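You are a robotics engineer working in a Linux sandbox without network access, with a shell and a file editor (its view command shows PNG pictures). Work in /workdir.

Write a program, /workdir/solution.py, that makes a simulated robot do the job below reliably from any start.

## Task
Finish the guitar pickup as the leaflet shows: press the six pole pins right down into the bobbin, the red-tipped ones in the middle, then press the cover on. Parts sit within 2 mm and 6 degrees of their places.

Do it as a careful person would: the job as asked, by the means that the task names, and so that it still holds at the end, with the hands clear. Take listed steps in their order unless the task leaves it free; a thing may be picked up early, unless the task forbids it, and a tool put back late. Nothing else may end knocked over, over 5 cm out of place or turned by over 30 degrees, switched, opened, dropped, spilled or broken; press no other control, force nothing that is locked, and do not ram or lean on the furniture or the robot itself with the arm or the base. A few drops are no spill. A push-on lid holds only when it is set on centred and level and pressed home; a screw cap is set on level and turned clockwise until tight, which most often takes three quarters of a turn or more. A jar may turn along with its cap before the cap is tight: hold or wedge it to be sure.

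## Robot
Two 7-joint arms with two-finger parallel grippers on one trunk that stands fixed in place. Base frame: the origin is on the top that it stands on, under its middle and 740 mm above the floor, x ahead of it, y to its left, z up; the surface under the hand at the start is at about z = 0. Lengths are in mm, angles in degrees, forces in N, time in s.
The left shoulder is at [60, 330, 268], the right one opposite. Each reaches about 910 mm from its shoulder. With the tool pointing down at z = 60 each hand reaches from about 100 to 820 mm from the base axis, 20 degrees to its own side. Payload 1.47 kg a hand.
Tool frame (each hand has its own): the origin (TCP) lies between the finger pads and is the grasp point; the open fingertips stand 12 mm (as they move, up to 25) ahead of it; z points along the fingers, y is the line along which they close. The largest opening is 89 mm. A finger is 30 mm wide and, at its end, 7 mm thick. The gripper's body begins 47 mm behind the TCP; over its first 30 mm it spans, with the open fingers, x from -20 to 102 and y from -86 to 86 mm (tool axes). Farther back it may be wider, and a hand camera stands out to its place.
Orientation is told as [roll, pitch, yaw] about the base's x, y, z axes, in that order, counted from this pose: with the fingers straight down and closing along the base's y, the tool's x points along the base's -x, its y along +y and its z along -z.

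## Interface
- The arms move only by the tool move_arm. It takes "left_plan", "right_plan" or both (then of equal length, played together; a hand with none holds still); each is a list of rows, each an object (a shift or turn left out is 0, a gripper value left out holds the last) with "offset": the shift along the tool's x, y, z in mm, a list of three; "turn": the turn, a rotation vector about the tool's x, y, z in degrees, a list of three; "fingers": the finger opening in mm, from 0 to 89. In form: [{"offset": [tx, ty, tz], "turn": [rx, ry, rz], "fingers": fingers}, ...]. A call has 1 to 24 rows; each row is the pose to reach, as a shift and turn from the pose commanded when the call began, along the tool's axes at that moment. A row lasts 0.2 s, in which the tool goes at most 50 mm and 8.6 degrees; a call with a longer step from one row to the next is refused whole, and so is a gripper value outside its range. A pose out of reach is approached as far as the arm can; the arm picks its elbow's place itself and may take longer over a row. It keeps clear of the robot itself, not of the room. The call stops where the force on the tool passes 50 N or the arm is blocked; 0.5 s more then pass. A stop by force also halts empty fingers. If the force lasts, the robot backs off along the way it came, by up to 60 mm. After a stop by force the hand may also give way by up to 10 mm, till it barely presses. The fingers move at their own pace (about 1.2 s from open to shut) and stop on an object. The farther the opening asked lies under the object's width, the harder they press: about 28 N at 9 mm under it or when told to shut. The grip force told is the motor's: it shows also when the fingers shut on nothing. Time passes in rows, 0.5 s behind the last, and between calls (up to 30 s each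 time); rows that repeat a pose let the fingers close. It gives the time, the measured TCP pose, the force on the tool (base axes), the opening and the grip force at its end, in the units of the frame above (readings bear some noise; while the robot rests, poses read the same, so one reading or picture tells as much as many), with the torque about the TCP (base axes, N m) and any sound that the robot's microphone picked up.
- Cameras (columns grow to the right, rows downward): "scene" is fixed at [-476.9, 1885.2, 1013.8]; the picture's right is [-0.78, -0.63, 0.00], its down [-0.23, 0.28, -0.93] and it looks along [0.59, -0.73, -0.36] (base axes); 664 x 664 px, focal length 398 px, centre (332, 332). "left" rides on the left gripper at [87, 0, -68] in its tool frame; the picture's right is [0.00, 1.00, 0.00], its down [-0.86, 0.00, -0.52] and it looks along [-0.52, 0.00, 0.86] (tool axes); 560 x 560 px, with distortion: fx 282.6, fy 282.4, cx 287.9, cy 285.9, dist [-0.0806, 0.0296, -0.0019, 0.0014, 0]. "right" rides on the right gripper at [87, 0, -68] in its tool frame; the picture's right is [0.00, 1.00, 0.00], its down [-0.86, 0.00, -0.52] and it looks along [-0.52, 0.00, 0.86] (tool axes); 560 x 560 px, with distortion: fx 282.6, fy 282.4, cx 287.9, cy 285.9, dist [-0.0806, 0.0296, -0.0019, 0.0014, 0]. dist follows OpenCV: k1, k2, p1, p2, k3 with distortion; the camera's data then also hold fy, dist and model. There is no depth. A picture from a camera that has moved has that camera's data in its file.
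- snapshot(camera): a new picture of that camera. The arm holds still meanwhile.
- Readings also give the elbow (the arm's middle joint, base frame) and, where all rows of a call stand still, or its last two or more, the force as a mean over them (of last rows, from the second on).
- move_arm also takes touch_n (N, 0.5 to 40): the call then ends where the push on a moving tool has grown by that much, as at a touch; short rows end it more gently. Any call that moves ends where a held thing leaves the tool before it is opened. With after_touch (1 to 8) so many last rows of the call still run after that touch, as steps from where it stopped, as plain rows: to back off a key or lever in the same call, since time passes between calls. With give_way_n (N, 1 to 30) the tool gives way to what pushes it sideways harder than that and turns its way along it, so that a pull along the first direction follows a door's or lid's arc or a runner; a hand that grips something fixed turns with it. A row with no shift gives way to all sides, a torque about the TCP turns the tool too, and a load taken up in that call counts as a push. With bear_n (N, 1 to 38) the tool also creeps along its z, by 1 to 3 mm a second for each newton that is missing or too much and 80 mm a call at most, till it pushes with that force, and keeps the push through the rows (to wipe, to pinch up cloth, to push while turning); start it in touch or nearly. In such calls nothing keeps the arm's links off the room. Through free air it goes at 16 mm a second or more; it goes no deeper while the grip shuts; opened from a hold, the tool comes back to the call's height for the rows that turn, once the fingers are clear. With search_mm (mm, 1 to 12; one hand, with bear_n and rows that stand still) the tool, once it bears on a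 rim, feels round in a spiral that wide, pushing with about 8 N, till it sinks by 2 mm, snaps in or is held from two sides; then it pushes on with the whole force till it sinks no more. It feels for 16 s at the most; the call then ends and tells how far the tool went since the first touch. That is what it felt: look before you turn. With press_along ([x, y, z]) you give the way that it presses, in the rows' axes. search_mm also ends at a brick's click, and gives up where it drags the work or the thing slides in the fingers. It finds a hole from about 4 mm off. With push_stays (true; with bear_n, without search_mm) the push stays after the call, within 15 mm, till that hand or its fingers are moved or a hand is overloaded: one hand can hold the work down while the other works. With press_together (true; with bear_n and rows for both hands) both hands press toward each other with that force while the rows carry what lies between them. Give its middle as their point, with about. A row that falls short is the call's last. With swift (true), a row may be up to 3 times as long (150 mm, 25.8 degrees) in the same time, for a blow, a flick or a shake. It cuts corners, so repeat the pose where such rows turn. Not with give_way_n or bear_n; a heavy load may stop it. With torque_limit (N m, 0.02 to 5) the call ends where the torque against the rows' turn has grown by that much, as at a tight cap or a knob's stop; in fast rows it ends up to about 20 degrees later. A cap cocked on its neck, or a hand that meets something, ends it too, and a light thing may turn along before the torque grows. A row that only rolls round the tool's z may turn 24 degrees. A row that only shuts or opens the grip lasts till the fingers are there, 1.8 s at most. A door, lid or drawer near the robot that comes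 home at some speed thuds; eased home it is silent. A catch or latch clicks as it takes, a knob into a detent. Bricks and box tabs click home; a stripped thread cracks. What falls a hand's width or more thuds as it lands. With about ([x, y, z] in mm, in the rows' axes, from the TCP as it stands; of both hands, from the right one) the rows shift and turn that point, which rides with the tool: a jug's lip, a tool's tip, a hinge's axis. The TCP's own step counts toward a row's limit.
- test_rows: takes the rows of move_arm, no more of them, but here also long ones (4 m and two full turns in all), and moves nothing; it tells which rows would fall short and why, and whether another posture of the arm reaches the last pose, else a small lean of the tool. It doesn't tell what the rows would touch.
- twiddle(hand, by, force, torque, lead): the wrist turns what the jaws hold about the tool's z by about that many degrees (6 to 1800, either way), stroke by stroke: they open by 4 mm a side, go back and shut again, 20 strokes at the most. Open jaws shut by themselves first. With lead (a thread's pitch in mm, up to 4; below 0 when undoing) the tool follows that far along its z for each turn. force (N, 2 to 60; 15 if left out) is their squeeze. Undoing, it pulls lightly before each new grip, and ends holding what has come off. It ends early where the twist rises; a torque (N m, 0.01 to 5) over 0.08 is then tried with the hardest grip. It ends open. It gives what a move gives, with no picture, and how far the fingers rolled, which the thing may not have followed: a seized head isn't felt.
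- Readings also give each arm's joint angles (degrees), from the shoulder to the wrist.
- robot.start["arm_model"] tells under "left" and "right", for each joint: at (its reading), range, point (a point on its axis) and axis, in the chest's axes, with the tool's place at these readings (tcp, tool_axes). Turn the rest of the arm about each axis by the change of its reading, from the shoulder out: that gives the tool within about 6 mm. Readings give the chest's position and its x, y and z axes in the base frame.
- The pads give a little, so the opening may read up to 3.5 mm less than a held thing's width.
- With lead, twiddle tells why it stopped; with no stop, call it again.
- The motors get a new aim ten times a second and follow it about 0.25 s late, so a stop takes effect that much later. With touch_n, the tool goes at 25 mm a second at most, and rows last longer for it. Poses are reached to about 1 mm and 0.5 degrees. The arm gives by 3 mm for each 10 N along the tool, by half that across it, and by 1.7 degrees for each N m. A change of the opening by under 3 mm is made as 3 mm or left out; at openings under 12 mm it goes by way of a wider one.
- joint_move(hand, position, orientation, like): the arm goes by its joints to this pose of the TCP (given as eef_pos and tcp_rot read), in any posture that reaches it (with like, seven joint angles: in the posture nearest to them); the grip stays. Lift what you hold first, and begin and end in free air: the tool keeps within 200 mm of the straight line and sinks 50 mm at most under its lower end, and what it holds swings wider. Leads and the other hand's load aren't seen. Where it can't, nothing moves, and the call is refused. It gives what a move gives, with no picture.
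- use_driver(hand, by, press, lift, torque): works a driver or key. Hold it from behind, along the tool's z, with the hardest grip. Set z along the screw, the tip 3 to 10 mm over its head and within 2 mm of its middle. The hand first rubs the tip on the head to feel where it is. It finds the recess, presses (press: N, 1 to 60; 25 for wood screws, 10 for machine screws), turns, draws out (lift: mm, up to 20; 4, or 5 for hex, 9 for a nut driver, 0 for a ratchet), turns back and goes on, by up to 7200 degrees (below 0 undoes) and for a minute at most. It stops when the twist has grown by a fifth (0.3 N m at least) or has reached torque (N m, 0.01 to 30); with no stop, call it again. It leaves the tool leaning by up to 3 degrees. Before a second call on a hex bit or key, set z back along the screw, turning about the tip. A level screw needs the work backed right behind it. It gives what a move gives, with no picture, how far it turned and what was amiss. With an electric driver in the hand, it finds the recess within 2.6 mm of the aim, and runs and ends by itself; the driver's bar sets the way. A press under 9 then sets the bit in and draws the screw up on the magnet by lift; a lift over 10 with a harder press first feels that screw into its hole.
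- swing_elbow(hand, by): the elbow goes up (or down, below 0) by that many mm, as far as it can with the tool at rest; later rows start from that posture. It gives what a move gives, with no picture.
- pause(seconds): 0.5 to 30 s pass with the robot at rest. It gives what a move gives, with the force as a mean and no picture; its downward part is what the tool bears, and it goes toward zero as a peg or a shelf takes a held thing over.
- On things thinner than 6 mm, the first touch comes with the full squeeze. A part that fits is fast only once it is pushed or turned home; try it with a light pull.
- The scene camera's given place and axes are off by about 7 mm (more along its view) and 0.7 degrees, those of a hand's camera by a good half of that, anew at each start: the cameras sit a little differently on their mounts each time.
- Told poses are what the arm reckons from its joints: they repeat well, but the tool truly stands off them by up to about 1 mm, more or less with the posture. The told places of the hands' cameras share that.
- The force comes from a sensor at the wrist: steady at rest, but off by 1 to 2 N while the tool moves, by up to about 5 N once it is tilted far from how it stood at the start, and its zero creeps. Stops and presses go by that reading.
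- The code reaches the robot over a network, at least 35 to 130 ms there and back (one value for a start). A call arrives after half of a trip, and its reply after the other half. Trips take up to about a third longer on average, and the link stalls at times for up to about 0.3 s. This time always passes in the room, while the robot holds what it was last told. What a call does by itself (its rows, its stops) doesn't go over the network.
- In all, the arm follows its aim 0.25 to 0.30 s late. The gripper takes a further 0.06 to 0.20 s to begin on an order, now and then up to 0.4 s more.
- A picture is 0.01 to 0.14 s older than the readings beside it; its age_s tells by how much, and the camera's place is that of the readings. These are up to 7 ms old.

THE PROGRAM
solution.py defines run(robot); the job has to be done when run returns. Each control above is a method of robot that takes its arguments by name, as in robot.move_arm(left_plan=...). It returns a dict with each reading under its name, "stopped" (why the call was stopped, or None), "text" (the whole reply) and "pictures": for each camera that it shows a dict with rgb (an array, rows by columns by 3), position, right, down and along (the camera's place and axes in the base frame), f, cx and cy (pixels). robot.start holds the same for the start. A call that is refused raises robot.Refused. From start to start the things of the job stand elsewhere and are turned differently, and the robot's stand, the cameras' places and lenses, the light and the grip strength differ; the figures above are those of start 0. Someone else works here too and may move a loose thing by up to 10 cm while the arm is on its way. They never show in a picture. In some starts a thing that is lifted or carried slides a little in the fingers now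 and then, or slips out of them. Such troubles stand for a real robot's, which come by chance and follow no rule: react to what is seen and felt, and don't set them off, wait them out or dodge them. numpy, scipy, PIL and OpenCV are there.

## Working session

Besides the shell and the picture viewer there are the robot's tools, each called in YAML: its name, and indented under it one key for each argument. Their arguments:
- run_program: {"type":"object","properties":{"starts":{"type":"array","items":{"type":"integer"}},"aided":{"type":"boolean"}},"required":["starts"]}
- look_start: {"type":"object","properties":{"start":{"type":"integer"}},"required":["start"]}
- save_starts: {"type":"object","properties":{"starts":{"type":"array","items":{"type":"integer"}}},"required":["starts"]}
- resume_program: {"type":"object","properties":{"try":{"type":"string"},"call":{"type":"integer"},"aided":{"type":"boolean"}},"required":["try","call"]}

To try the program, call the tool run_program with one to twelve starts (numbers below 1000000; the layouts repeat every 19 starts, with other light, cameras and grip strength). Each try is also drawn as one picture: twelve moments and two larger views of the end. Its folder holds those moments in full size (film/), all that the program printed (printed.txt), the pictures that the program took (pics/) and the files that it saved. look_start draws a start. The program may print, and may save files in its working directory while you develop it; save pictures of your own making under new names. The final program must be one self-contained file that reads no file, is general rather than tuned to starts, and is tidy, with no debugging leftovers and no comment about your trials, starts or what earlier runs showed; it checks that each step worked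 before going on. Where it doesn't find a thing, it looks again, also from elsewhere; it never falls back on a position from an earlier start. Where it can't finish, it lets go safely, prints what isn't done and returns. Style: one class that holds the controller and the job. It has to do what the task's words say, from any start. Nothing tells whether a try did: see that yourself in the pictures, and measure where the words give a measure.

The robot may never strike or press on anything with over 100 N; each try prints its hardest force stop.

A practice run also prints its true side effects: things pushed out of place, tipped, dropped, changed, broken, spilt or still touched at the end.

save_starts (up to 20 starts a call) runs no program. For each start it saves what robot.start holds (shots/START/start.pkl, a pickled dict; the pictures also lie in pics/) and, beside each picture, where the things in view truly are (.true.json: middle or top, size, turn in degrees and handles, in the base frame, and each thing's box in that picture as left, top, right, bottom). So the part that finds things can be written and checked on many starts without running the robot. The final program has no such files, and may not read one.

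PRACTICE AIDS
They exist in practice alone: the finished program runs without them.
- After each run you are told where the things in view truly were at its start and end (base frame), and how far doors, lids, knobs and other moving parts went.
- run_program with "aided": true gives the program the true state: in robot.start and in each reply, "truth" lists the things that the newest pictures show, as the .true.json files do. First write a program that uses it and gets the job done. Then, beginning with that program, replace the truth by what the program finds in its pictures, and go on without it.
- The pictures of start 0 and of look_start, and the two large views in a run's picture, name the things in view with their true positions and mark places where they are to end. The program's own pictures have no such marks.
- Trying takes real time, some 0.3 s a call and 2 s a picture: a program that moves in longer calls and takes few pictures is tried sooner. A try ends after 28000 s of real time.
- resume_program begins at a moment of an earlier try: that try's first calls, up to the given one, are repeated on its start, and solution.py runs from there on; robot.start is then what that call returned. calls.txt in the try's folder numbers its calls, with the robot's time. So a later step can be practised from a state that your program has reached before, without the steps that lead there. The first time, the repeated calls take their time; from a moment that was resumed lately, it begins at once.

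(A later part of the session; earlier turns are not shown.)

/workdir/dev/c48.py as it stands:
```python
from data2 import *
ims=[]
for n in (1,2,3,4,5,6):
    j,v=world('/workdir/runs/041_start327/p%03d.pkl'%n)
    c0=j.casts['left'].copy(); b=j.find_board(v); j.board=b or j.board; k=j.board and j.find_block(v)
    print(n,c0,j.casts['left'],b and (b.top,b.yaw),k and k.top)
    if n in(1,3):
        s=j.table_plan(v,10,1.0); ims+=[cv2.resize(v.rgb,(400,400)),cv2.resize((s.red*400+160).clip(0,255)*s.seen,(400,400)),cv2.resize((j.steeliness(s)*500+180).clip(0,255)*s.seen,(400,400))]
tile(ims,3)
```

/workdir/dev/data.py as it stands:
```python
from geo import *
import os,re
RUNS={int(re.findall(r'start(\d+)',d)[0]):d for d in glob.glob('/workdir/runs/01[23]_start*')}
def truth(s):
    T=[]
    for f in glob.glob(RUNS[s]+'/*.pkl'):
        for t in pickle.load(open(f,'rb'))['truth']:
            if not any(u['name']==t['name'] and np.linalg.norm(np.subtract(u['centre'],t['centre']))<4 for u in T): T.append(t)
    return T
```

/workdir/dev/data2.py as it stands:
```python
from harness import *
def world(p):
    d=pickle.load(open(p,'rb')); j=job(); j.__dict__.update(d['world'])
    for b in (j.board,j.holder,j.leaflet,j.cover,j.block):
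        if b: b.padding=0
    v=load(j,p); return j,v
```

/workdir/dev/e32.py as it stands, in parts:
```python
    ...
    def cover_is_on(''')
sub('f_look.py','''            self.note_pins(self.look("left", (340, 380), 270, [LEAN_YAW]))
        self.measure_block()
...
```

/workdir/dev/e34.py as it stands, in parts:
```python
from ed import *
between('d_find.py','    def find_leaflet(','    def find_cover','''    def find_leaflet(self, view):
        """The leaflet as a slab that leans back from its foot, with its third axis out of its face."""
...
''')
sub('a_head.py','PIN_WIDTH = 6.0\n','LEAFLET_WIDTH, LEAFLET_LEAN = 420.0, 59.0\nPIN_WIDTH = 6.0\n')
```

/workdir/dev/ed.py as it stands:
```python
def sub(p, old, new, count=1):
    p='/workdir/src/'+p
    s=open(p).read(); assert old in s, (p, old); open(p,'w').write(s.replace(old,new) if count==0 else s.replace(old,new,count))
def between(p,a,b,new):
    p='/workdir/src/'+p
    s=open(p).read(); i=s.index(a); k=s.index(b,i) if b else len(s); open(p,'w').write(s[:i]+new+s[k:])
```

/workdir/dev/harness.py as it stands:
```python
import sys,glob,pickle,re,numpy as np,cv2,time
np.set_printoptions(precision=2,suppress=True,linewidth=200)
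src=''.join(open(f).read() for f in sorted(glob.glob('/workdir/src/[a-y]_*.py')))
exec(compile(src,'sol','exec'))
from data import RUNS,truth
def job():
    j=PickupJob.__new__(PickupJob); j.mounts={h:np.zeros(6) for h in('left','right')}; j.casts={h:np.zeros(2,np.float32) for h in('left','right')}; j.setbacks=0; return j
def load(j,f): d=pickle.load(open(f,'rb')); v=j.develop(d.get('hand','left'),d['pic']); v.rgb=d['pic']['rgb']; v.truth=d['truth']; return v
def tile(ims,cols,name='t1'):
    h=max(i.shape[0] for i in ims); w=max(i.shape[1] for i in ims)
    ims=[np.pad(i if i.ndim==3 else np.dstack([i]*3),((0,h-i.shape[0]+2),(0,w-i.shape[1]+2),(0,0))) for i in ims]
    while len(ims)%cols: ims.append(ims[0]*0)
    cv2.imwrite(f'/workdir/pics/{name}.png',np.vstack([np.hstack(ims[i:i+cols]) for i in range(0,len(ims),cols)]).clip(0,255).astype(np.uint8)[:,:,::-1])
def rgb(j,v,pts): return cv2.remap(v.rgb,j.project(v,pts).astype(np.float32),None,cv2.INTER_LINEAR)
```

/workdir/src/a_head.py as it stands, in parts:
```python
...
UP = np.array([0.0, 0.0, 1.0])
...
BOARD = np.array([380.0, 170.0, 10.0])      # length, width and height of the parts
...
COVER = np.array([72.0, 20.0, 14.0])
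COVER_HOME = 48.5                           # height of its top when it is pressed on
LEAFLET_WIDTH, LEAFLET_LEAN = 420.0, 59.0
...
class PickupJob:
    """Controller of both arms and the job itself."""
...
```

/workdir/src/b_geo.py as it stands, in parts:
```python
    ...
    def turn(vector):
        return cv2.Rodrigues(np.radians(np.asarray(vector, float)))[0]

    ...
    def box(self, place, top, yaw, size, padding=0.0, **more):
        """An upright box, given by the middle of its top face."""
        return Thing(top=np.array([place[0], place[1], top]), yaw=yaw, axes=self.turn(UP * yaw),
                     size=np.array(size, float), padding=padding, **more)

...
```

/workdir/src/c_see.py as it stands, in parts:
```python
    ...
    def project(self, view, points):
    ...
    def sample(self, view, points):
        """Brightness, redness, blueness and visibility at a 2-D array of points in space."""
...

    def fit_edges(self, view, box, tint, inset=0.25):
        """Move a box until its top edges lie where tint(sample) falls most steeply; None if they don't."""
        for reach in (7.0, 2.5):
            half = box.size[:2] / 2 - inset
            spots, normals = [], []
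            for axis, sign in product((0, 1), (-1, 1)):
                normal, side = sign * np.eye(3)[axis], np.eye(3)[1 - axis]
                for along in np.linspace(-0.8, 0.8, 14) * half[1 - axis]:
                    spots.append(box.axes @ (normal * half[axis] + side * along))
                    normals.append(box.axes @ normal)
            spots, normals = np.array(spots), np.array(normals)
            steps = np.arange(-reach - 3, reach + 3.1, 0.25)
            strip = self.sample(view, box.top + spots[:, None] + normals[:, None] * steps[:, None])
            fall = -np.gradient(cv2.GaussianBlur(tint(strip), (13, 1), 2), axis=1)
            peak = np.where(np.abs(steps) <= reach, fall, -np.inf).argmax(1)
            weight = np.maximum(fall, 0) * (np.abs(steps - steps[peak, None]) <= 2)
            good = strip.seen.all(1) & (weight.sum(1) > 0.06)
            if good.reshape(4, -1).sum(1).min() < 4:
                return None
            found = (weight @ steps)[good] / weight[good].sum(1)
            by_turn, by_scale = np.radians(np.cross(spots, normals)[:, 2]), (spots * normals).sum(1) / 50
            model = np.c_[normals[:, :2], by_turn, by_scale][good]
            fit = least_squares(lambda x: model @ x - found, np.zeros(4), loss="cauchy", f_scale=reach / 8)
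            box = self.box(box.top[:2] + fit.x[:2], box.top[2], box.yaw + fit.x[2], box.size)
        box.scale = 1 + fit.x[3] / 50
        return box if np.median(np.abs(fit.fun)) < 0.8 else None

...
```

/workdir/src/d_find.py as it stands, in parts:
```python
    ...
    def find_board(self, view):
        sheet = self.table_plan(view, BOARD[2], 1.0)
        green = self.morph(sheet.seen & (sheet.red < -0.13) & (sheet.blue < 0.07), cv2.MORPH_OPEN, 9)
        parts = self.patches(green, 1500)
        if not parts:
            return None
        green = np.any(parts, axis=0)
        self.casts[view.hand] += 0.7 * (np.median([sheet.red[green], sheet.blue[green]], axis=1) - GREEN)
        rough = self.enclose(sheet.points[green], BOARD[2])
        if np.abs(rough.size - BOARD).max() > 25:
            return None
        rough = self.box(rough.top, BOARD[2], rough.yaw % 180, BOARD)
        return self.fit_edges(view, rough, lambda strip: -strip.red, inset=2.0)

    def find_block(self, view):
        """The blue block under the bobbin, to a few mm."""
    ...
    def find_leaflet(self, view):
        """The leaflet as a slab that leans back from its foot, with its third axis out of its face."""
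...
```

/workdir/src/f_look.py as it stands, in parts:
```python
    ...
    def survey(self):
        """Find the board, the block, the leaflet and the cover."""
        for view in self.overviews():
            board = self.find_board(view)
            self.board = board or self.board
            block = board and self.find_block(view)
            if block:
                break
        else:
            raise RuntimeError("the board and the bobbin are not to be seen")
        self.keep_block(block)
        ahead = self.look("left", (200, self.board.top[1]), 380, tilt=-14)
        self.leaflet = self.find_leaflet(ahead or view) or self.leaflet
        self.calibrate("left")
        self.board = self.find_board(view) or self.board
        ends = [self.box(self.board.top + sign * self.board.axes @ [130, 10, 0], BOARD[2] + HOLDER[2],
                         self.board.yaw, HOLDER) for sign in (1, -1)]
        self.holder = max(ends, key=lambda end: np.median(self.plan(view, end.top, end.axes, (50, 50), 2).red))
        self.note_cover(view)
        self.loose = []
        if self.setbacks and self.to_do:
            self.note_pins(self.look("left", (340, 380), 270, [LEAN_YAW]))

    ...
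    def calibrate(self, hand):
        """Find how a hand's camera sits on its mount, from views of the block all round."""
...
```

```bash
cd /workdir/dev; export OMP_NUM_THREADS=1 OPENBLAS_NUM_THREADS=1; python c48.py; ls /workdir/pics | head; grep -h "^ *[0-9.]* END" /workdir/runs/0[234]*/trace.txt | sed 's/.*END//' | cut -c1-150 | tail -60
```

```text
1 [0. 0.] [ 0.04 -0.05] None None
2 [ 0.04 -0.05] [ 0.05 -0.07] None None
3 [ 0.05 -0.07] [ 0.06 -0.07] None None
4 [ 0.06 -0.07] [ 0.06 -0.07] None None
5 [ 0.06 -0.07] [ 0.06 -0.07] None None
6 [ 0.06 -0.07] [ 0.06 -0.07] None None
m_a.png
m_b.png
m_s.png
out.png
t1.png
t2.png
 {'left': array([ 4.4, -5.6, -1.2,  0.1, -0.1,  0.2]), 'right': array([ 1.1,  4.3, -2.1,  0.5,  0.2, -0.1])} cpu 43.093171043
 {'left': array([-4. ,  0.5,  3.8,  0.4, -0.1,  0.1]), 'right': array([0., 0., 0., 0., 0., 0.])} cpu 118.20042886
 {'left': array([-0.1, -4.5,  4.2, -0.1, -0. , -0.3]), 'right': array([0., 0., 0., 0., 0., 0.])} cpu 127.546780546
 {'left': array([-0.6, -3.1,  2.6, -0. ,  0.2, -0.2]), 'right': array([0., 0., 0., 0., 0., 0.])} cpu 67.324945472
 {'left': array([ 1.5,  4.3,  1.4,  0.1, -0.2,  0.3]), 'right': array([-2.3, -4.3,  1.7, -0.3, -0.2, -0. ])} cpu 70.12767708
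 {'left': array([-0.8,  1. ,  2.9, -0. ,  0.3,  0.5]), 'right': array([0., 0., 0., 0., 0., 0.])} cpu 70.77837972
 {'left': array([ -0.1,  -2.9, -10.7,   0.1,   0.1,   0.5]), 'right': array([0., 0., 0., 0., 0., 0.])} cpu 58.297798842000006
 {'left': array([ 4.7,  0.3,  2.4,  0.3, -0. , -0.1]), 'right': array([0., 0., 0., 0., 0., 0.])} cpu 64.46072669200001
 {'left': array([-0.3, -1.6, -2.7, -0.1,  0.1, -0.2]), 'right': array([ 2. , -2.6, -1.7, -0.5,  0.3, -0.8])} cpu 47.098721864999995
 {'left': array([ 0.9, -3. , -1.3, -0.1,  0.1,  0.1]), 'right': array([-0.7,  0.1,  3.2,  0. ,  0.2,  0.2])} cpu 62.5249015
 {'left': array([ 3.1,  0.1,  2.5, -0.5, -0.1,  0. ]), 'right': array([0., 0., 0., 0., 0., 0.])} cpu 34.242331947000004
 {'left': array([ 4.5, -0.3,  5.3, -0.2,  0.1, -0.1]), 'right': array([ 2.5, -3.5,  0.9, -0.3, -0.1, -0. ])} cpu 205.56415395
 {'left': array([-0.3, -0.9, -3.5,  0.2,  0.3,  0.4]), 'right': array([-1.1, -0.3, -1.2, -0. ,  0.2,  0.2])} cpu 43.496457312
 {'left': array([-0.6, -2.9, -2. , -0.1,  0.1,  0.2]), 'right': array([-2. , -1.7,  5.5,  0.7,  0.7,  0.2])} cpu 35.818141638
 {'left': array([-2.5, -0.2, -5.4,  0.6,  0.3,  0.2]), 'right': array([ 4. ,  2.7, -2. , -0.1,  0.2, -0.5])} cpu 51.169906224
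 {'left': array([-7.2, -6.3, -7.6,  0. ,  0.1,  0.3]), 'right': array([0., 0., 0., 0., 0., 0.])} cpu 69.860249381
 {'left': array([ 0.8,  1.5,  1.3, -0.1,  0.3, -0.2]), 'right': array([-1.9, -2.1,  4.8,  0.1, -0.1, -0.1])} cpu 229.559653172
 {'left': array([ 4.6, -1.2,  4.9, -0.4,  0.1, -0.1]), 'right': array([ 3.1, -3.6,  0.8, -0.4, -0.2, -0.2])} cpu 73.195945158
 {'left': array([-0.9,  1.8, -0.2, -0.3,  0.3,  0.2]), 'right': array([ 3.4, -1. ,  2.7, -0. , -0.2,  0.2])} cpu 38.97407142
 {'left': array([-0.9,  1.1, 14.8, -0.1, -0.4, -0.4]), 'right': array([0., 0., 0., 0., 0., 0.])} cpu 25.558322556
 {'left': array([-1.1, -1.1,  3.4, -0.7, -0.1, -0.1]), 'right': array([ 4.1, -1.3,  1.1, -0. ,  0.3,  0.2])} cpu 41.63501981
 {'left': array([ 1.2, -2.5,  0.4, -0.1, -0.1, -0.1]), 'right': array([0., 0., 0., 0., 0., 0.])} cpu 30.311436098999998
 {'left': array([ 0.7,  0.9,  0.9, -0.3,  0.2, -0.1]), 'right': array([-2.6, -2.5,  4.7,  0. ,  0. , -0. ])} cpu 203.66389124100002
 {'left': array([ 3.9, -0.4,  5.1, -0.2,  0.3, -0.3]), 'right': array([ 3. , -3.7,  0.7, -0.4, -0.2,  0.1])} cpu 390.963792294
 {'left': array([-1.1,  1.4, -4.8,  0.3, -0.1,  0.5]), 'right': array([-2.2,  0.6, -3.5, -0.1,  0.3,  0.4])} cpu 397.152810416
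 {'left': array([ 2.6,  2.6, -2.5, -0.1,  0.2,  0.4]), 'right': array([ 1.5,  1.9,  7.5,  0.1,  0.4, -0.6])} cpu 87.19592360499999
 {'left': array([-1.4, -0. ,  3.2, -0.1,  0.1,  0.2]), 'right': array([ 4.5,  0.2,  2.9, -0.3,  0.1,  0.7])} cpu 153.776532576
 {'left': array([ 4. , -0.6,  5.1, -0.3,  0.3, -0.1]), 'right': array([0., 0., 0., 0., 0., 0.])} cpu 132.024150753
 {'left': array([-0.9,  1.4, -4.7,  0.4, -0.1,  0.5]), 'right': array([-0.4,  0.6, -3.5, -0.1, -0.2,  0.5])} cpu 127.386538187
 {'left': array([ 2.6,  2.9, -2.4, -0.1,  0.3,  0. ]), 'right': array([0., 0., 0., 0., 0., 0.])} cpu 64.602161626
 {'left': array([-1.6,  0.5,  3.6,  0. ,  0.1,  0.2]), 'right': array([0., 0., 0., 0., 0., 0.])} cpu 698.3011894150001
 {'left': array([-3. , -0.7,  3.3,  0.1,  0.3,  0.1]), 'right': array([ 3.9,  2.2, -6.7,  0.3,  0.1, -0.1])} cpu 46.407530143
 {'left': array([ 1.7, -0.6,  2.8,  0.1,  0.2, -0.2]), 'right': array([0., 0., 0., 0., 0., 0.])} cpu 27.405762808000002
 {'left': array([ 3.5, -1.1,  1.2,  0. , -0.2,  0. ]), 'right': array([-1.9,  4.8, -4.1,  0.2,  0.5,  0.2])} cpu 93.436607584
 {'left': array([ 1.6,  0.5,  6. , -0. , -0. , -0.3]), 'right': array([ 1.9,  0.6, -2.2,  0. ,  0.1,  0.3])} cpu 138.728344996
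 {'left': array([-1.2, -2.8,  2.6,  0.2,  0.2, -0.3]), 'right': array([-1.4, -0.2, -3.4,  0.1,  0.3,  0.2])} cpu 279.130015857
 {'left': array([-2.3, -2.5, -9.5, -0.4, -0.4, -0.1]), 'right': array([-1.1,  2.4,  5.2, -0. ,  0.3,  0.4])} cpu 511.047823283
 {'left': array([ 1.6, -1.2,  2.5,  0.1,  0. ,  0.1]), 'right': array([0., 0., 0., 0., 0., 0.])} cpu 26.175457745
 {'left': array([ 1.9, -0.3,  8.2,  0.1, -0.2,  0.2]), 'right': array([-0.2, -3.2, -5.3,  0. ,  0.1,  0.3])} cpu 41.88510933
 {'left': array([-0.4,  1.3,  4.7, -0.2, -0.1, -0. ]), 'right': array([-0.5, -0.9,  5.3, -0.3,  0.4,  0.1])} cpu 78.675556701
 {'left': array([-6.1,  5.2, -6.3, -0.7, -0.2, -0.3]), 'right': array([ 0.9,  0.3, -0.7,  0.1, -0. ,  0.2])} cpu 195.383677419
 {'left': array([ 0.1, -3.3, -3.2, -0.2, -0.2,  0. ]), 'right': array([-3.3,  0.5, -4.9, -0.2,  0.2,  0.1])} cpu 38.513540551
 {'left': array([ 1.2, -4.4,  7.7, -0.3, -0.2, -0.4]), 'right': array([0., 0., 0., 0., 0., 0.])} cpu 29.140346143
 {'left': array([-3.9,  6.7,  6.2,  0.3,  0. ,  0.4]), 'right': array([ 2.6, -0.7, -5.8, -0.3,  0. , -0.1])} cpu 103.45820829
 {'left': array([ 0.1, -3.3,  9.9,  0.1,  0.7,  0.1]), 'right': array([ 3. ,  2.5, -1.8, -0.5,  0.3,  0.7])} cpu 265.67372303499997
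 {'left': array([ 0.9,  2.7,  2.2,  0. ,  0. , -0.1]), 'right': array([0., 0., 0., 0., 0., 0.])} cpu 112.996809224
 {'left': array([0.9, 1.2, 6. , 0. , 0.2, 0.6]), 'right': array([ 1.6,  0. , -1.8, -0.4,  0. , -0.4])} cpu 122.066617533
 {'left': array([ 1.5, -3.2, 10.2,  0.1,  0.2,  0.3]), 'right': array([0., 0., 0., 0., 0., 0.])} cpu 271.73468900499995
 {'left': array([ 5.5, -3.4,  2.1, -0.2, -0.2,  0. ]), 'right': array([0., 0., 0., 0., 0., 0.])} cpu 73.468963808
 {'left': array([-0.6, -0. ,  6. , -0.5,  0.2, -0.1]), 'right': array([  1.1,   1.2, -11. ,  -0.2,   0.3,   0.3])} cpu 148.812654378
 {'left': array([ 0.6, -4.2, -3.7, -0. , -0.2,  0.5]), 'right': array([ 0.5, -1.6, -5.1,  0. ,  0.4,  0.4])} cpu 384.98633995
 {'left': array([0.9, 1.4, 1.7, 0.3, 0.5, 0.2]), 'right': array([-2. , -1.2,  7.8, -0.9,  0.2, -0.1])} cpu 175.572328696
 {'left': array([0., 0., 0., 0., 0., 0.]), 'right': array([0., 0., 0., 0., 0., 0.])} cpu 30.022719185
 {'left': array([-1.7, -4.8,  2.4,  0.5, -0.1, -0. ]), 'right': array([-0.9,  2.3, -2.4, -0.4,  0.4,  0.3])} cpu 81.61321168399999
 {'left': array([ 3.8, -2.7,  2.6, -0.2,  0.4,  0.6]), 'right': array([-2.4, -3.2,  0.3, -0.5,  0.1, -0.3])} cpu 42.978004285000004
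 {'left': array([-1.1, -2.5, -4.9, -0.2,  0.5,  0. ]), 'right': array([0., 0., 0., 0., 0., 0.])} cpu 55.537757697
 {'left': array([ 1.9, -0.4, -6.4, -0.6, -0. , -0. ]), 'right': array([0., 0., 0., 0., 0., 0.])} cpu 73.116123653
 {'left': array([ 3.1,  2.9,  4. , -0.2, -0.2, -0.2]), 'right': array([0., 0., 0., 0., 0., 0.])} cpu 31.066209716
 {'left': array([ 2.6, -2.8,  3.3, -0. , -0.1,  0. ]), 'right': array([ 5.9,  0.8, -6.7,  0.4, -0.1,  0.3])} cpu 48.482073158
 {'left': array([ 4.8,  1. , -0.3, -0.3, -0.4, -0. ]), 'right': array([-3.8, -2.5, -4.3, -0.2,  0.2,  0.4])} cpu 45.741770018000004
```

```bash
cd /workdir/dev; export OMP_NUM_THREADS=1 OPENBLAS_NUM_THREADS=1; cat > c50.py <<'E'
from data2 import *
ims=[]
for n in (1,2,3,4):
    j,v=world('/workdir/runs/041_start327/p%03d.pkl'%n)
    im=np.ascontiguousarray(v.rgb.copy())
    for t in v.truth:
        if n==1: print(t['name'],t['centre'],t.get('size'),t['yaw'])
        if 'board' in t['name'] or 'clamp' in t['name']:
            c=np.array(t['centre']); s=np.array(t['size']); 
            P=c+np.array([(-1,-1,1),(1,-1,1),(1,1,1),(-1,1,1)])*s/2@j.turn(UP*t['yaw']).T
            px=j.project(v,P); cv2.polylines(im,[px.round().astype(np.int32)],True,(255,0,255),1)
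    ims.append(im[:400])
tile(ims,2)
E
python c50.py
```

```text
clamped pickup bobbin [245.0, -10.0, 29.0] [130.0, 70.0, 37.0] -90.0
plain pole pin [186.0, 169.0, 13.0] [6.0, 6.0, 17.0] -95.0
plain pole pin [221.0, 73.0, 13.0] [6.0, 6.0, 17.0] -119.0
red-tipped pole pin [209.0, 161.0, 13.0] [6.0, 6.0, 19.0] 74.0
red-tipped pole pin [261.0, 96.0, 23.0] [6.0, 6.0, 19.0] -90.0
plain pole pin [303.0, 191.0, 3.0] [6.0, 6.0, 17.0] -158.0
plain pole pin [300.0, 102.0, 13.0] [6.0, 6.0, 17.0] -124.0
cream pickup cover [210.0, -121.0, 17.0] [72.0, 20.0, 14.0] 7.0
pickup leaflet [517.0, -84.0, 133.0] [420.0, 193.0, 265.0] -76.0
pickup board [255.0, -10.0, 9.0] [380.0, 170.0, 18.0] -90.0
```

View /workdir/pics/t1.png

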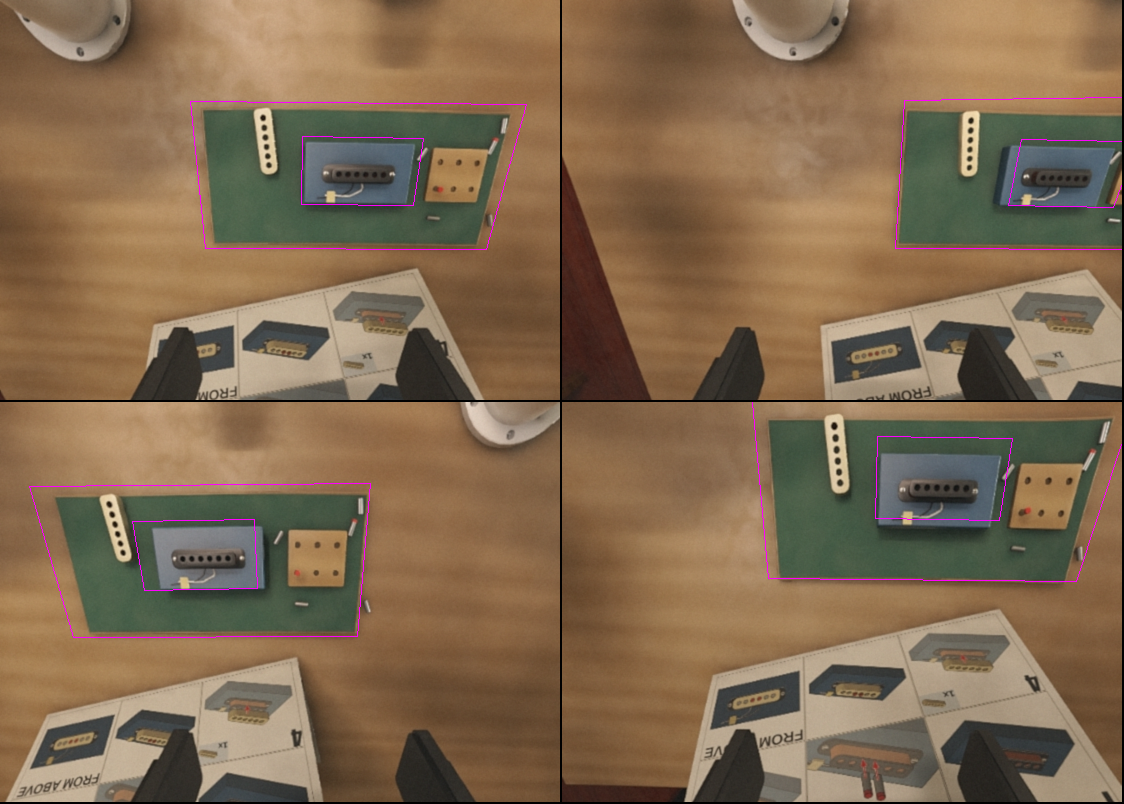

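```bash
cd /workdir/dev; export OMP_NUM_THREADS=1 OPENBLAS_NUM_THREADS=1; cat > c49.py <<'E'
import harness,re
from data2 import *
from multiprocessing import Pool
cv2.setNumThreads(1)
code=src.replace("        box.scale = 1 + fit.x[3] / 50\n","        box.scale = 1 + fit.x[3] / 50; self.med=np.median(np.abs(fit.fun)); self.fb=box\n").replace("        if np.abs(rough.size - BOARD).max() > 25:","        self.rs=rough.size\n        if np.abs(rough.size - BOARD).max() > 25:")
G={}; exec(code,G); PickupJob.fit_edges=G['PickupJob'].fit_edges; PickupJob.find_board=G['PickupJob'].find_board
def one(p):
    try: j,v=world(p)
    except KeyError: return None
    j.med=j.rs=j.fb=None; b=j.find_board(v); t=[t for t in v.truth or [] if 'board' in t['name']]
    return p[14:],b is not None,j.rs,j.med and round(j.med,2),j.fb and round(j.fb.scale,3),(j.fb.top-t[0]['centre'])[:2] if j.fb and t else None
for n in (1,2,3,4,5): print(*one('/workdir/runs/041_start327/p%03d.pkl'%n))
R=[r for r in Pool(2).map(one,sorted(glob.glob('/workdir/runs/0[34]*/p001.pkl')+glob.glob('/workdir/runs/02[4-9]*/p001.pkl'))) if r]
print(np.sort([r[3] or 9 for r in R]))
print(np.sort([r[2][0] for r in R]).round());print(np.sort([r[2][1] for r in R]).round()); print(np.sort([r[4] or 9 for r in R]).round(3).tolist())
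for r in R:
    if not r[1] or r[3]>0.6: print(*r)
E
python c49.py
```

```text
041_start327/p001.pkl False [354. 154.  10.] None None None
041_start327/p002.pkl False [303. 154.  10.] None None None
041_start327/p003.pkl False [356. 154.  10.] None None None
041_start327/p004.pkl False [357. 155.  10.] None None None
041_start327/p005.pkl False [355. 154.  10.] None None None
[0.07 0.07 0.07 0.07 0.08 0.08 0.08 0.08 0.09 0.1  0.1  0.1  0.1  0.11 0.11 0.11 0.12 0.12 0.12 0.14 0.14 0.14 0.15 0.15 0.16 0.16 0.16 0.17 0.17 0.17 0.18 0.18 0.18 0.18 0.18 0.18 0.18 0.2  0.2
 0.2  0.2  0.21 0.21 0.21 0.22 0.23 0.23 0.23 0.24 0.25 0.25 0.26 0.26 0.27 0.27 0.27 0.29 0.32 0.42 0.46 9.  ]
[354. 362. 363. 364. 365. 365. 365. 365. 366. 366. 366. 366. 366. 368. 368. 368. 369. 369. 369. 369. 369. 370. 370. 371. 371. 371. 371. 371. 372. 372. 372. 372. 372. 373. 373. 373. 373. 374. 374.
 374. 374. 374. 374. 374. 374. 375. 375. 375. 375. 375. 375. 375. 375. 375. 376. 377. 377. 378. 384. 384. 384.]
[154. 157. 158. 158. 158. 158. 158. 158. 159. 159. 159. 159. 159. 159. 160. 160. 160. 160. 160. 160. 160. 161. 161. 161. 161. 161. 161. 161. 162. 162. 162. 162. 162. 162. 162. 162. 162. 162. 162.
 162. 162. 162. 163. 163. 163. 163. 163. 163. 163. 163. 163. 164. 164. 164. 164. 164. 164. 164. 167. 167. 167.]
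[0.979, 0.98, 0.98, 0.981, 0.982, 0.982, 0.983, 0.983, 0.983, 0.983, 0.983, 0.984, 0.984, 0.984, 0.985, 0.985, 0.985, 0.985, 0.985, 0.986, 0.986, 0.987, 0.987, 0.988, 0.989, 0.989, 0.989, 0.989, 0.991, 0.993, 0.993, 0.994, 0.994, 0.995, 0.995, 0.997, 0.997, 0.997, 0.998, 0.998, 0.998, 0.998, 0.999, 0.999, 0.999, 0.999, 1.0, 1.0, 1.0, 1.0, 1.0, 1.0, 1.0, 1.002, 1.002, 1.002, 1.007, 1.017, 1.017, 1.017, 9.0]
041_start327/p001.pkl False [354. 154.  10.] None None None
```

```bash
cd /workdir/dev; export OMP_NUM_THREADS=1 OPENBLAS_NUM_THREADS=1; cat > c51.py <<'E'
from data2 import *
for r in sorted(glob.glob('/workdir/runs/041_*')+glob.glob('/workdir/runs/040_*')+glob.glob('/workdir/runs/03[89]_*')):
    ps=sorted(glob.glob(r+'/p*.pkl'))
    if len(ps)<14: continue
    j,v=world(ps[0]); k,_=world(ps[12])
    if not k.board: continue
    j.mounts,j.casts=k.mounts,k.casts
    t=[t for t in v.truth or [] if 'board' in t['name']]
    if not t: continue
    b=k.board
    # profile edges
    out=[]
    for ax,half in ((0,190),(1,85)):
        for sg in (-1,1):
            steps=np.arange(-14,8,0.25); al=np.linspace(-.7,.7,30)*(85 if ax==0 else 190)
            P=b.top+(sg*(half+steps))[None,:,None]*b.axes[:,ax]+al[:,None,None]*b.axes[:,1-ax]
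            s=j.sample(v,P); g=np.gradient(cv2.GaussianBlur(np.median(s.red,0)[None],(13,1),2)[0]); w=np.maximum(g,0)*(np.abs(steps-steps[g.argmax()])<=2)
            out.append(w@steps/w.sum())
    print(r[14:],'err',(b.top-t[0]['centre'])[:2],'yaw',round((b.yaw-t[0]['yaw']+90)%180-90,2),'scale',round(b.scale,3),'edges',np.array(out),'mount',j.mounts['left'], t[0]['centre'])
E
python c51.py
```

```text
038_start302 err [ 0.39 -2.04] yaw -0.72 scale 0.988 edges [-4.2  -4.2  -4.68 -2.99] mount [-3.88  6.68  6.18  0.35  0.04  0.43] [263.0, -16.0, 9.0]
038_start303 err [2.11 1.13] yaw 0.79 scale 0.987 edges [-4.37 -4.48 -4.49 -3.21] mount [ 0.06 -3.34  9.85  0.07  0.68  0.1 ] [253.0, -207.0, 9.0]
038_start312 err [ 0.59 -1.43] yaw -0.03 scale 0.981 edges [-5.47 -2.51 -4.09 -3.74] mount [ 0.85  2.75  2.2   0.03  0.   -0.06] [255.0, -160.0, 9.0]
038_start313 err [-0.08  0.67] yaw -0.03 scale 0.99 edges [-3.92 -3.7  -4.68 -2.95] mount [0.93 1.22 6.05 0.01 0.23 0.64] [250.0, -44.0, 9.0]
040_start303 err [-0.22  1.48] yaw 0.33 scale 0.981 edges [-2.16 -5.64 -3.91 -3.69] mount [ 1.54 -3.21 10.2   0.09  0.2   0.33] [254.0, -207.0, 9.0]
041_start320 err [0.36 1.84] yaw 0.39 scale 0.989 edges [-3.94 -3.93 -4.54 -2.89] mount [ 5.48 -3.39  2.1  -0.21 -0.22  0.04] [255.0, -60.0, 9.0]
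041_start321 err [-1.24  1.89] yaw -0.22 scale 0.989 edges [-3.99 -3.99 -3.13 -5.08] mount [-0.6  -0.01  5.95 -0.51  0.21 -0.06] [263.0, -16.0, 9.0]
041_start322 err [0.38 1.37] yaw 0.49 scale 0.986 edges [-4.6  -4.73 -5.14 -3.33] mount [ 0.6  -4.21 -3.71 -0.   -0.18  0.49] [253.0, -207.0, 9.0]
041_start326 err [-1.01  1.34] yaw 0.16 scale 0.988 edges [-4.19 -4.19 -3.45 -4.21] mount [0.92 1.44 1.65 0.26 0.5  0.19] [253.0, -65.0, 9.0]
041_start331 err [ 1.12 -2.07] yaw -0.12 scale 0.978 edges [-6.2  -2.11 -3.81 -3.93] mount [-1.74 -4.77  2.35  0.52 -0.08 -0.04] [255.0, -160.0, 9.0]
041_start332 err [-1.31 -1.21] yaw -0.09 scale 0.988 edges [-4.21 -4.2  -2.98 -4.73] mount [ 3.8  -2.73  2.61 -0.15  0.38  0.62] [250.0, -44.0, 9.0]
041_start333 err [-0.08  2.54] yaw -0.31 scale 0.979 edges [-2.2  -5.75 -3.9  -3.73] mount [-1.06 -2.5  -4.85 -0.17  0.48  0.  ] [202.0, -49.0, 9.0]
041_start334 err [-2.09  0.3 ] yaw -0.18 scale 0.987 edges [-4.7  -4.66 -3.2  -5.38] mount [ 1.85 -0.36 -6.37 -0.55 -0.01 -0.02] [259.0, -39.0, 9.0]
041_start335 err [ 2.22 -0.31] yaw -0.3 scale 0.987 edges [-4.77 -4.83 -5.38 -3.23] mount [ 3.07  2.85  3.97 -0.17 -0.17 -0.17] [255.0, -110.0, 9.0]
041_start336 err [ 2.42 -0.77] yaw -0.03 scale 0.987 edges [-4.46 -4.44 -5.17 -3.15] mount [ 2.57 -2.85  3.27 -0.03 -0.08  0.  ] [255.0, -160.0, 9.0]
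041_start337 err [0.95 0.48] yaw -0.11 scale 0.988 edges [-4.22 -4.13 -4.66 -2.87] mount [ 4.84  0.98 -0.27 -0.29 -0.41 -0.01] [255.0, -10.0, 9.0]
```

```bash
cd /workdir/dev; export OMP_NUM_THREADS=1 OPENBLAS_NUM_THREADS=1; cat > e60.py <<'E'
from ed import *
sub('c_see.py','''    def fit_edges(self, view, box, tint, inset=0.25):
        """Move a box until its top edges lie where tint(sample) falls most steeply; None if they don't."""
        for reach in (7.0, 2.5):
            half = box.size[:2] / 2 - inset
''','''    def fit_edges(self, view, box, tint, inset=0.25, scale=1.0):
        """Move a box until its top edges lie where tint(sample) falls most steeply; None if they don't."""
        for reach in (7.0, 2.5):
            half = (box.size[:2] / 2 - inset) * scale
''')
sub('c_see.py','''box.yaw + fit.x[2], box.size)
        box.scale = 1 + fit.x[3] / 50
''','''box.yaw + fit.x[2], box.size)
            box.scale = scale = scale * (1 + fit.x[3] / 50)
''')
sub('d_find.py','''        if np.abs(rough.size - BOARD).max() > 25:
            return None
        rough = self.box(rough.top, BOARD[2], rough.yaw % 180, BOARD)
        return self.fit_edges(view, rough, lambda strip: -strip.red, inset=2.0)
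''','''        scales = rough.size[:2] / (BOARD[:2] - 2 * MAT_INSET)
        if np.abs(scales - 1).max() > 0.1 or np.ptp(scales) > 0.05:
            return None
        rough = self.box(rough.top, BOARD[2], rough.yaw % 180, BOARD)
        return self.fit_edges(view, rough, lambda strip: -strip.red, MAT_INSET, scales[0])
''')
sub('a_head.py','''COVER_HOME = 48.5 ''','''MAT_INSET = 4.0                             # of the green mat on the board
COVER_HOME = 48.5 ''')
sub('f_look.py','''        self.leaflet = self.find_leaflet(ahead or view) or self.leaflet
        self.calibrate("left")
        self.board = self.find_board(view) or self.board
''','''        self.leaflet = self.find_leaflet(ahead or view) or self.leaflet
        self.calibrate("left")
        self.board = self.find_board(view) or self.board
        self.leaflet = self.find_leaflet(ahead or view) or self.leaflet
''')
E
python e60.py
cat > c52.py <<'E'
from data2 import *
from multiprocessing import Pool
cv2.setNumThreads(1)
def one(r):
    ps=sorted(glob.glob(r+'/p*.pkl'))
    try: j,v=world(ps[0]); k,_=world(ps[12])
    except Exception: return None
    j.board=None
    b0=j.find_board(v); j.board=b0; k0=b0 and j.find_block(v)
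    j.mounts,j.casts=k.mounts,k.casts
    b=j.find_board(v)
    t=[t for t in v.truth or [] if 'board' in t['name']]
    return r[14:],b0 and round(b0.scale,3),k0 is not None,b and round(b.scale,3),(b.top-t[0]['centre'])[:2] if b and t else None, b and t and round((b.yaw-t[0]['yaw']+90)%180-90,2)
for r in Pool(2).map(one,sorted(glob.glob('/workdir/runs/0[34]*_*'))):
    if r: print(*r)
E
python c52.py
```

```text
035_start105 1.012 True 0.999 [-2.14 -0.23] -0.07
035_start123 0.984 True 0.997 [-0.5  -1.39] -0.11
035_start126 0.99 True 0.998 [ 0.08 -0.58] 0.04
035_start127 1.009 True 0.999 [-0.5  -0.23] -0.3
036_start128 1.005 True 0.998 [ 1.9  -1.08] -0.39
036_start129 1.006 True 0.999 [-1.44 -0.52] -0.08
036_start130 1.001 True 0.996 [ 1.19 -0.66] -0.01
036_start131 1.014 True 0.998 [-0.77 -2.42] -0.32
036_start132 1.008 True 0.998 [1.89 2.46] 1.1
036_start133 0.981 True 0.999 [-1.92 -0.26] 0.44
036_start134 1.008 True 1.001 [-1.15 -0.17] -0.37
036_start135 1.018 True 0.996 [-1.37 -2.48] -0.35
036_start136 1.01 True 0.999 [-2.4  -0.74] 0.44
036_start137 0.98 True 0.999 [ 0.03 -1.17] -0.13
036_start138 0.994 True 0.998 [ 1.4  -1.58] 0.27
036_start139 1.022 True 0.999 [ 0.35 -0.98] 0.58
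038_start302 1.006 True 0.999 [-0.44 -2.08] -0.65
038_start303 1.035 True 0.998 [1.42 1.03] 0.74
038_start312 1.002 True 1.0 [ 0.48 -0.04] -0.05
038_start313 1.013 True 1.001 [-0.89  0.74] -0.03
040_start303 1.034 True 1.001 [-0.31 -0.29] 0.36
041_start320 1.01 True 1.001 [-0.49  1.83] 0.29
041_start321 1.013 True 1.0 [-0.25  1.96] -0.12
041_start322 0.992 True 0.997 [-0.55  1.33] 0.44
041_start326 1.001 True 1.0 [-0.7   1.34] 0.46
041_start327 0.96 True 0.96 [1.99 0.59] -0.16
041_start331 1.012 True 1.0 [ 1.11 -0.01] -0.11
041_start332 1.007 True 1.0 [-0.47 -1.23] -0.07
041_start333 0.99 True 1.0 [-0.04  0.69] -0.33
041_start334 0.981 True 0.997 [-0.97  0.34] -0.19
041_start335 1.003 True 0.997 [ 1.18 -0.27] -0.24
041_start336 1.009 True 0.998 [ 1.42 -0.8 ] -0.08
041_start337 1.001 True 1.0 [0.12 0.54] -0.13
```

```bash
cd /workdir; grep -n "RAISED\|locate_pin\|best_grip\|shove" runs/041_start322/trace.txt | cut -c1-260 | sed -n 1,90p
```

```text
40:  41.6 locate_pin (red) -> (<top=[227.8 -76.8  32. ] yaw=89.32 padding=0.00 kind=red standing=True>, left)
41:  41.6 best_grip (left, , 0.00) -> <position=[227.8 -76.8  50.3] opening=14 cost=0.00 width=6.00 room=5.63 rating=-3.00 aside=[-0. -1.  0.]>
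98: 102.2 locate_pin (red) -> (<top=[ 336.9 -135.    16. ] yaw=158.18 padding=0.00 kind=red standing=False pointed=True>, left)
99: 102.2 best_grip (left, , 5.00) -> None
100: 102.2 best_grip (left, , 1.00) -> <position=[ 336.9 -135.    35.6] opening=13.00 cost=0.00 width=6.00 skew=0 room=11.30 rating=-3.00 aside=[ 0.9 -0.4  0. ]>
129: 142.7 locate_pin (red) -> (<top=[344.9 341.    6. ] yaw=80.88 padding=0.00 kind=red standing=False pointed=True>, left)
130: 142.7 best_grip (left, , 5.00) -> <position=[348.3 362.1  24.3] opening=14 cost=0 width=6.00 room=154.53 rating=-3.00 aside=[ 0.1  0.4 -0. ]>
158: 177.8 locate_pin (red) -> (<top=[344.3 334.6  19. ] yaw=89.36 padding=0.00 kind=red standing=True>, left)
159: 177.8 best_grip (left, , 0.00) -> <position=[344.3 334.6  37.3] opening=14 cost=0.00 width=6.00 room=142.31 rating=-3.00 aside=[-0. -1.  0.]>
216: 240.8 locate_pin (plain) -> (<top=[228.1 -53.   30. ] yaw=89.24 padding=0.00 kind=plain standing=True>, left)
217: 240.8 best_grip (left, , 0.00) -> <position=[228.1 -53.   48.3] opening=14 cost=0.00 width=6.00 room=29.73 rating=-3.00 aside=[ 0.  1. -0.]>
274: 301.1 locate_pin (plain) -> (<top=[ 227.8 -100.9   30. ] yaw=89.33 padding=0.00 kind=plain standing=True>, left)
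275: 301.1 best_grip (left, , 0.00) -> <position=[ 227.8 -100.9   48.3] opening=14 cost=0.00 width=6.00 room=21.50 rating=-3.00 aside=[ 0.  1. -0.]>
332: 361.0 locate_pin (plain) -> (<top=[271.3 -11.7   6. ] yaw=159.52 padding=0.00 kind=plain standing=False pointed=False>, left)
334: 361.0 best_grip (left, , 5.00) -> None
335: 361.0 best_grip (left, , 1.00) -> None
336: 361.0 best_grip (left, , 1.00) -> None
337: 361.0 best_grip (left, , 1.00) -> None
338: 361.0 best_grip (left, , 1.00) -> None
339: 361.0 best_grip (left, , 1.00) -> None
340: 361.0 best_grip (left, , 1.00) -> None
341: 361.0 best_grip (left, , 1.00) -> None
342: 361.0 best_grip (left, , 1.00) -> None
343: 361.0 shove_block (left, <top=[271.3 -11.7   6. ] yaw=159.52 padding=0.00 kind=plain standing=False pointed=False>, inf) -> False
344: 361.0 take RAISED there is no room to take the plain pin
345: 361.0 fit_pin RAISED there is no room to take the plain pin
455: 487.5 locate_pin (plain) -> (<top=[271.4 -11.7   6. ] yaw=159.99 padding=0.00 kind=plain standing=False pointed=False>, right)
456: 487.5 best_grip (right, , 1.00) -> None
457: 487.5 best_grip (right, , 1.00) -> None
458: 487.5 best_grip (right, , 1.00) -> None
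459: 487.5 best_grip (right, , 1.00) -> None
460: 487.5 best_grip (right, , 1.00) -> None
461: 487.5 best_grip (right, , 1.00) -> None
462: 487.5 best_grip (right, , 1.00) -> None
463: 487.5 best_grip (right, , 1.00) -> None
464: 487.5 shove_block (right, <top=[271.4 -11.7   6. ] yaw=159.99 padding=0.00 kind=plain standing=False pointed=False>, inf) -> False
465: 487.5 take RAISED there is no room to take the plain pin
466: 487.5 fit_pin RAISED there is no room to take the plain pin
491: 544.8 locate_pin (plain) -> (<top=[300.3 -79.9  16. ] yaw=31.71 padding=0.00 kind=plain standing=False pointed=False>, left)
493: 544.8 best_grip (left, , 5.00) -> None
494: 544.8 best_grip (left, , 1.00) -> <position=[300.3 -79.9  35.6] opening=13.00 cost=0.00 width=6.00 skew=0 room=3.61 rating=-2.98 aside=[0.9 0.5 0. ]>
522: 591.0 locate_pin (plain) -> (<top=[344.7 339.9   6. ] yaw=79.72 padding=0.00 kind=plain standing=False pointed=False>, left)
539: 615.1 best_grip (left, , 5.00) -> <position=[348.3 360.   24.3] opening=14 cost=0 width=6.00 room=154.84 rating=-2.93 aside=[ 0.1  0.4 -0. ]>
568: 654.4 locate_pin (plain) -> (<top=[343.9 334.8  17. ] yaw=89.47 padding=0.00 kind=plain standing=True>, left)
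569: 654.4 best_grip (left, , 0.00) -> <position=[343.9 334.8  35.3] opening=14 cost=0.00 width=6.00 room=141.98 rating=-2.93 aside=[-0. -1.  0.]>
627: 720.0 locate_pin (plain) -> (<top=[271.5 -11.8   6. ] yaw=159.02 padding=0.00 kind=plain standing=False pointed=False>, left)
629: 720.0 best_grip (left, , 5.00) -> None
630: 720.0 best_grip (left, , 1.00) -> None
631: 720.0 best_grip (left, , 1.00) -> None
632: 720.0 best_grip (left, , 1.00) -> None
633: 720.0 best_grip (left, , 1.00) -> None
634: 720.0 best_grip (left, , 1.00) -> None
635: 720.0 best_grip (left, , 1.00) -> None
636: 720.0 best_grip (left, , 1.00) -> None
637: 720.0 best_grip (left, , 1.00) -> None
638: 720.0 shove_block (left, <top=[271.5 -11.8   6. ] yaw=159.02 padding=0.00 kind=plain standing=False pointed=False>, inf) -> False
639: 720.0 take RAISED there is no room to take the plain pin
640: 720.0 fit_pin RAISED there is no room to take the plain pin
663: 771.9 locate_pin (plain) -> (<top=[271.6 -11.3   6. ] yaw=159.68 padding=0.00 kind=plain standing=False pointed=False>, right)
664: 771.9 best_grip (right, , 1.00) -> None
665: 771.9 best_grip (right, , 1.00) -> None
666: 771.9 best_grip (right, , 1.00) -> None
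667: 771.9 best_grip (right, , 1.00) -> None
668: 771.9 best_grip (right, , 1.00) -> None
669: 771.9 best_grip (right, , 1.00) -> None
670: 771.9 best_grip (right, , 1.00) -> None
671: 771.9 best_grip (right, , 1.00) -> None
672: 771.9 shove_block (right, <top=[271.6 -11.3   6. ] yaw=159.68 padding=0.00 kind=plain standing=False pointed=False>, inf) -> False
673: 771.9 take RAISED there is no room to take the plain pin
674: 771.9 fit_pin RAISED there is no room to take the plain pin
708: 853.9 locate_pin (plain) -> (<top=[271.  -11.5   6. ] yaw=159.02 padding=0.00 kind=plain standing=False pointed=False>, left)
710: 853.9 best_grip (left, , 5.00) -> None
711: 853.9 best_grip (left, , 1.00) -> None
712: 853.9 best_grip (left, , 1.00) -> None
713: 853.9 best_grip (left, , 1.00) -> None
714: 853.9 best_grip (left, , 1.00) -> None
715: 853.9 best_grip (left, , 1.00) -> None
716: 853.9 best_grip (left, , 1.00) -> None
717: 853.9 best_grip (left, , 1.00) -> None
718: 853.9 best_grip (left, , 1.00) -> None
719: 853.9 shove_block (left, <top=[271.  -11.5   6. ] yaw=159.02 padding=0.00 kind=plain standing=False pointed=False>, inf) -> False
720: 853.9 take RAISED there is no room to take the plain pin
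721: 853.9 fit_pin RAISED there is no room to take the plain pin
819:1011.7 locate_pin (plain) -> (<top=[271.6 -11.9   6. ] yaw=158.76 padding=0.00 kind=plain standing=False pointed=False>, left)
821:1011.7 best_grip (left, , 5.00) -> None
822:1011.7 best_grip (left, , 1.00) -> None
823:1011.7 best_grip (left, , 1.00) -> None
824:1011.7 best_grip (left, , 1.00) -> None
825:1011.7 best_grip (left, , 1.00) -> None
826:1011.7 best_grip (left, , 1.00) -> None
```

```bash
cd /workdir; grep -n "RAISED\|best_grip.*-1.50\|feel\|take " runs/041_start322/trace.txt | cut -c1-260 | awk -F: '$1>800' | head -30; grep -n "RAISED\|best_grip.*None\|locate_pin" runs/041_start321/trace.txt | cut -c1-220 | head -40
```

```text
831:1011.7 best_grip (left, , -1.50) -> <position=[272.7   0.1  25.4] opening=25.00 cost=1.87 width=17.00 skew=16 room=-1.30 rating=3.30 aside=[ 0.1  1.  -0. ]>
839:1053.2 feel (left, [272.7   0.1  22.4]) -> 12.70
842:1057.7 feel (left, [272.9   1.6  22.4]) -> 3.10
845:1059.7 take (left, <position=[272.7   0.1  25.4] opening=25.00 cost=1.87 width=17.00 skew=16 room=-1.30 rating=3.30 aside=[ 0.1  1.  -0. ]>, <top=[271.6 -11.9   6. ] yaw=158.76 padding=0.00 kind=plain standing=False pointed=False>, plain pin) -> None
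854:1075.2 feel (left, [358.2 337.7  22.3]) -> 3.00
888:1119.0 feel (left, [344.4 337.1  22.6]) -> 2.70
891:1121.1 take (left, <position=[344.4 337.1  25.6] opening=13.00 cost=0.12 width=6.00 skew=0 room=113.96 rating=-2.61 aside=[ 0.4  0.9 -0. ]>, <top=[345.7 339.9   6. ] yaw=244.61 padding=0.00 kind=plain standing=False pointed=True>, plain pin) -> None
902:1139.8 feel (left, [345.5 342.7  22.3]) -> 2.70
936:1188.9 feel (left, [348.7 358.2  21.3]) -> 2.69
939:1191.1 take (left, <position=[348.7 358.2  24.3] opening=14 cost=0 width=6.00 room=14.91 rating=-2.31 aside=[-0.1 -0.4  0. ]>, <top=[344.7 338.2   6. ] yaw=78.66 padding=0.00 kind=plain standing=False pointed=True>, plain pin) -> None
948:1206.4 feel (left, [340.8 316.4  26.1]) -> 2.25
965:1227.8 feel (left, [343.8 335.   35.3]) -> None
968:1229.9 take (left, <position=[343.8 335.   35.3] opening=14 cost=0.30 width=6.00 room=89.74 rating=-2.67 aside=[-0.5 -0.9 -0. ]>, <top=[343.8 335.   17. ] yaw=89.49 padding=0.00 kind=plain standing=True>, plain pin) -> None
985:1248.0 feel (left, [ 264.8 -186.3   68.6], 3.00) -> 14.00
1002:1267.7 feel (left, [ 266.  -183.7   70.3]) -> 9.70
1027:1303.3 feel (right, [ 249.1 -407.5   37.4]) -> None
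1030:1305.6 take (right, <position=[ 249.1 -407.5   37.4] opening=36.00 cost=0.73 width=20.00 room=3.17 rating=-1.01 aside=[0.8 0.6 0. ]>, <top=[ 249.1 -407.5   20. ] yaw=33.69 padding=0.00 lie=askew>, cover) -> None
1037:1321.7 feel (right, [344.9 290.   22.3]) -> 13.30
1057:1352.4 feel (left, [344.7 289.1  28.4]) -> None
1060:1354.7 take (left, <position=[344.7 289.1  28.4] opening=36.00 cost=0.00 width=20.00 room=176.01 rating=-3.00 aside=[ 1.  -0.2  0. ]>, <top=[344.7 289.1  14. ] yaw=168.10 padding=0.00 lie=upright>, cover) -> None
1071:1367.5 feel (left, [ 255.5 -210.3   57.2], 3.00) -> 17.10
1088:1388.2 feel (left, [ 255.7 -210.4   69.8]) -> 5.40
40:  38.3 locate_pin (red) -> (<top=[316.1  25.8  16. ] yaw=74.52 padding=0.00 kind=red standing=False pointed=True>, left)
70:  75.5 locate_pin (red) -> (<top=[345.9 337.6  19. ] yaw=93.87 padding=0.00 kind=red standing=True>, left)
149: 169.4 locate_pin (red) -> (<top=[229.6 152.9  16. ] yaw=-16.92 padding=0.00 kind=red standing=False pointed=True>, right)
150: 169.4 best_grip (right, , 1.00) -> None
151: 169.4 best_grip (right, , 1.00) -> None
152: 169.4 best_grip (right, , 1.00) -> None
153: 169.4 best_grip (right, , 1.00) -> None
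154: 169.4 best_grip (right, , 1.00) -> None
155: 169.4 best_grip (right, , 1.00) -> None
156: 169.4 best_grip (right, , 1.00) -> None
157: 169.4 best_grip (right, , 1.00) -> None
159: 169.4 take RAISED there is no room to take the red pin
160: 169.4 fit_pin RAISED there is no room to take the red pin
183: 222.9 locate_pin (red) -> (<top=[229.7 154.1  16. ] yaw=-17.16 padding=0.00 kind=red standing=False pointed=True>, left)
184: 222.9 best_grip (left, , 5.00) -> None
221: 318.7 locate_pin (red) -> (<top=[343.9 341.7   6. ] yaw=63.96 padding=0.00 kind=red standing=False pointed=True>, left)
251: 355.4 locate_pin (red) -> (<top=[345.5 337.8  19. ] yaw=93.81 padding=0.00 kind=red standing=True>, left)
311: 426.0 locate_pin (plain) -> (<top=[261.3 115.2  30. ] yaw=93.87 padding=0.00 kind=plain standing=True>, left)
371: 497.4 locate_pin (plain) -> (<top=[230.9  88.9  30. ] yaw=93.95 padding=0.00 kind=plain standing=True>, left)
431: 560.5 locate_pin (plain) -> (<top=[235.1 180.6   6. ] yaw=49.42 padding=0.00 kind=plain standing=False pointed=False>, right)
461: 604.8 locate_pin (plain) -> (<top=[321.  293.3   6. ] yaw=77.90 padding=0.00 kind=plain standing=False pointed=False>, left)
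493: 648.4 glide RAISED the plain pin left the fingers
494: 648.4 lay_down RAISED the plain pin left the fingers
495: 648.4 fit_pin RAISED the plain pin left the fingers
516: 668.3 locate_pin (plain) -> (<top=[323. 292.   6.] yaw=78.57 padding=0.00 kind=plain standing=False pointed=False>, left)
562: 729.9 locate_pin (plain) -> (<top=[345.2 336.5  17. ] yaw=93.83 padding=0.00 kind=plain standing=True>, left)
621: 797.5 locate_pin (plain) -> (<top=[311.1 172.1  16. ] yaw=34.87 padding=0.00 kind=plain standing=False pointed=False>, left)
623: 797.5 best_grip (left, , 5.00) -> None
652: 831.5 locate_pin (plain) -> (<top=[346.7 339.1   6. ] yaw=78.99 padding=0.00 kind=plain standing=False pointed=False>, left)
698: 893.4 locate_pin (plain) -> (<top=[345.5 338.1  17. ] yaw=93.73 padding=0.00 kind=plain standing=True>, left)
```

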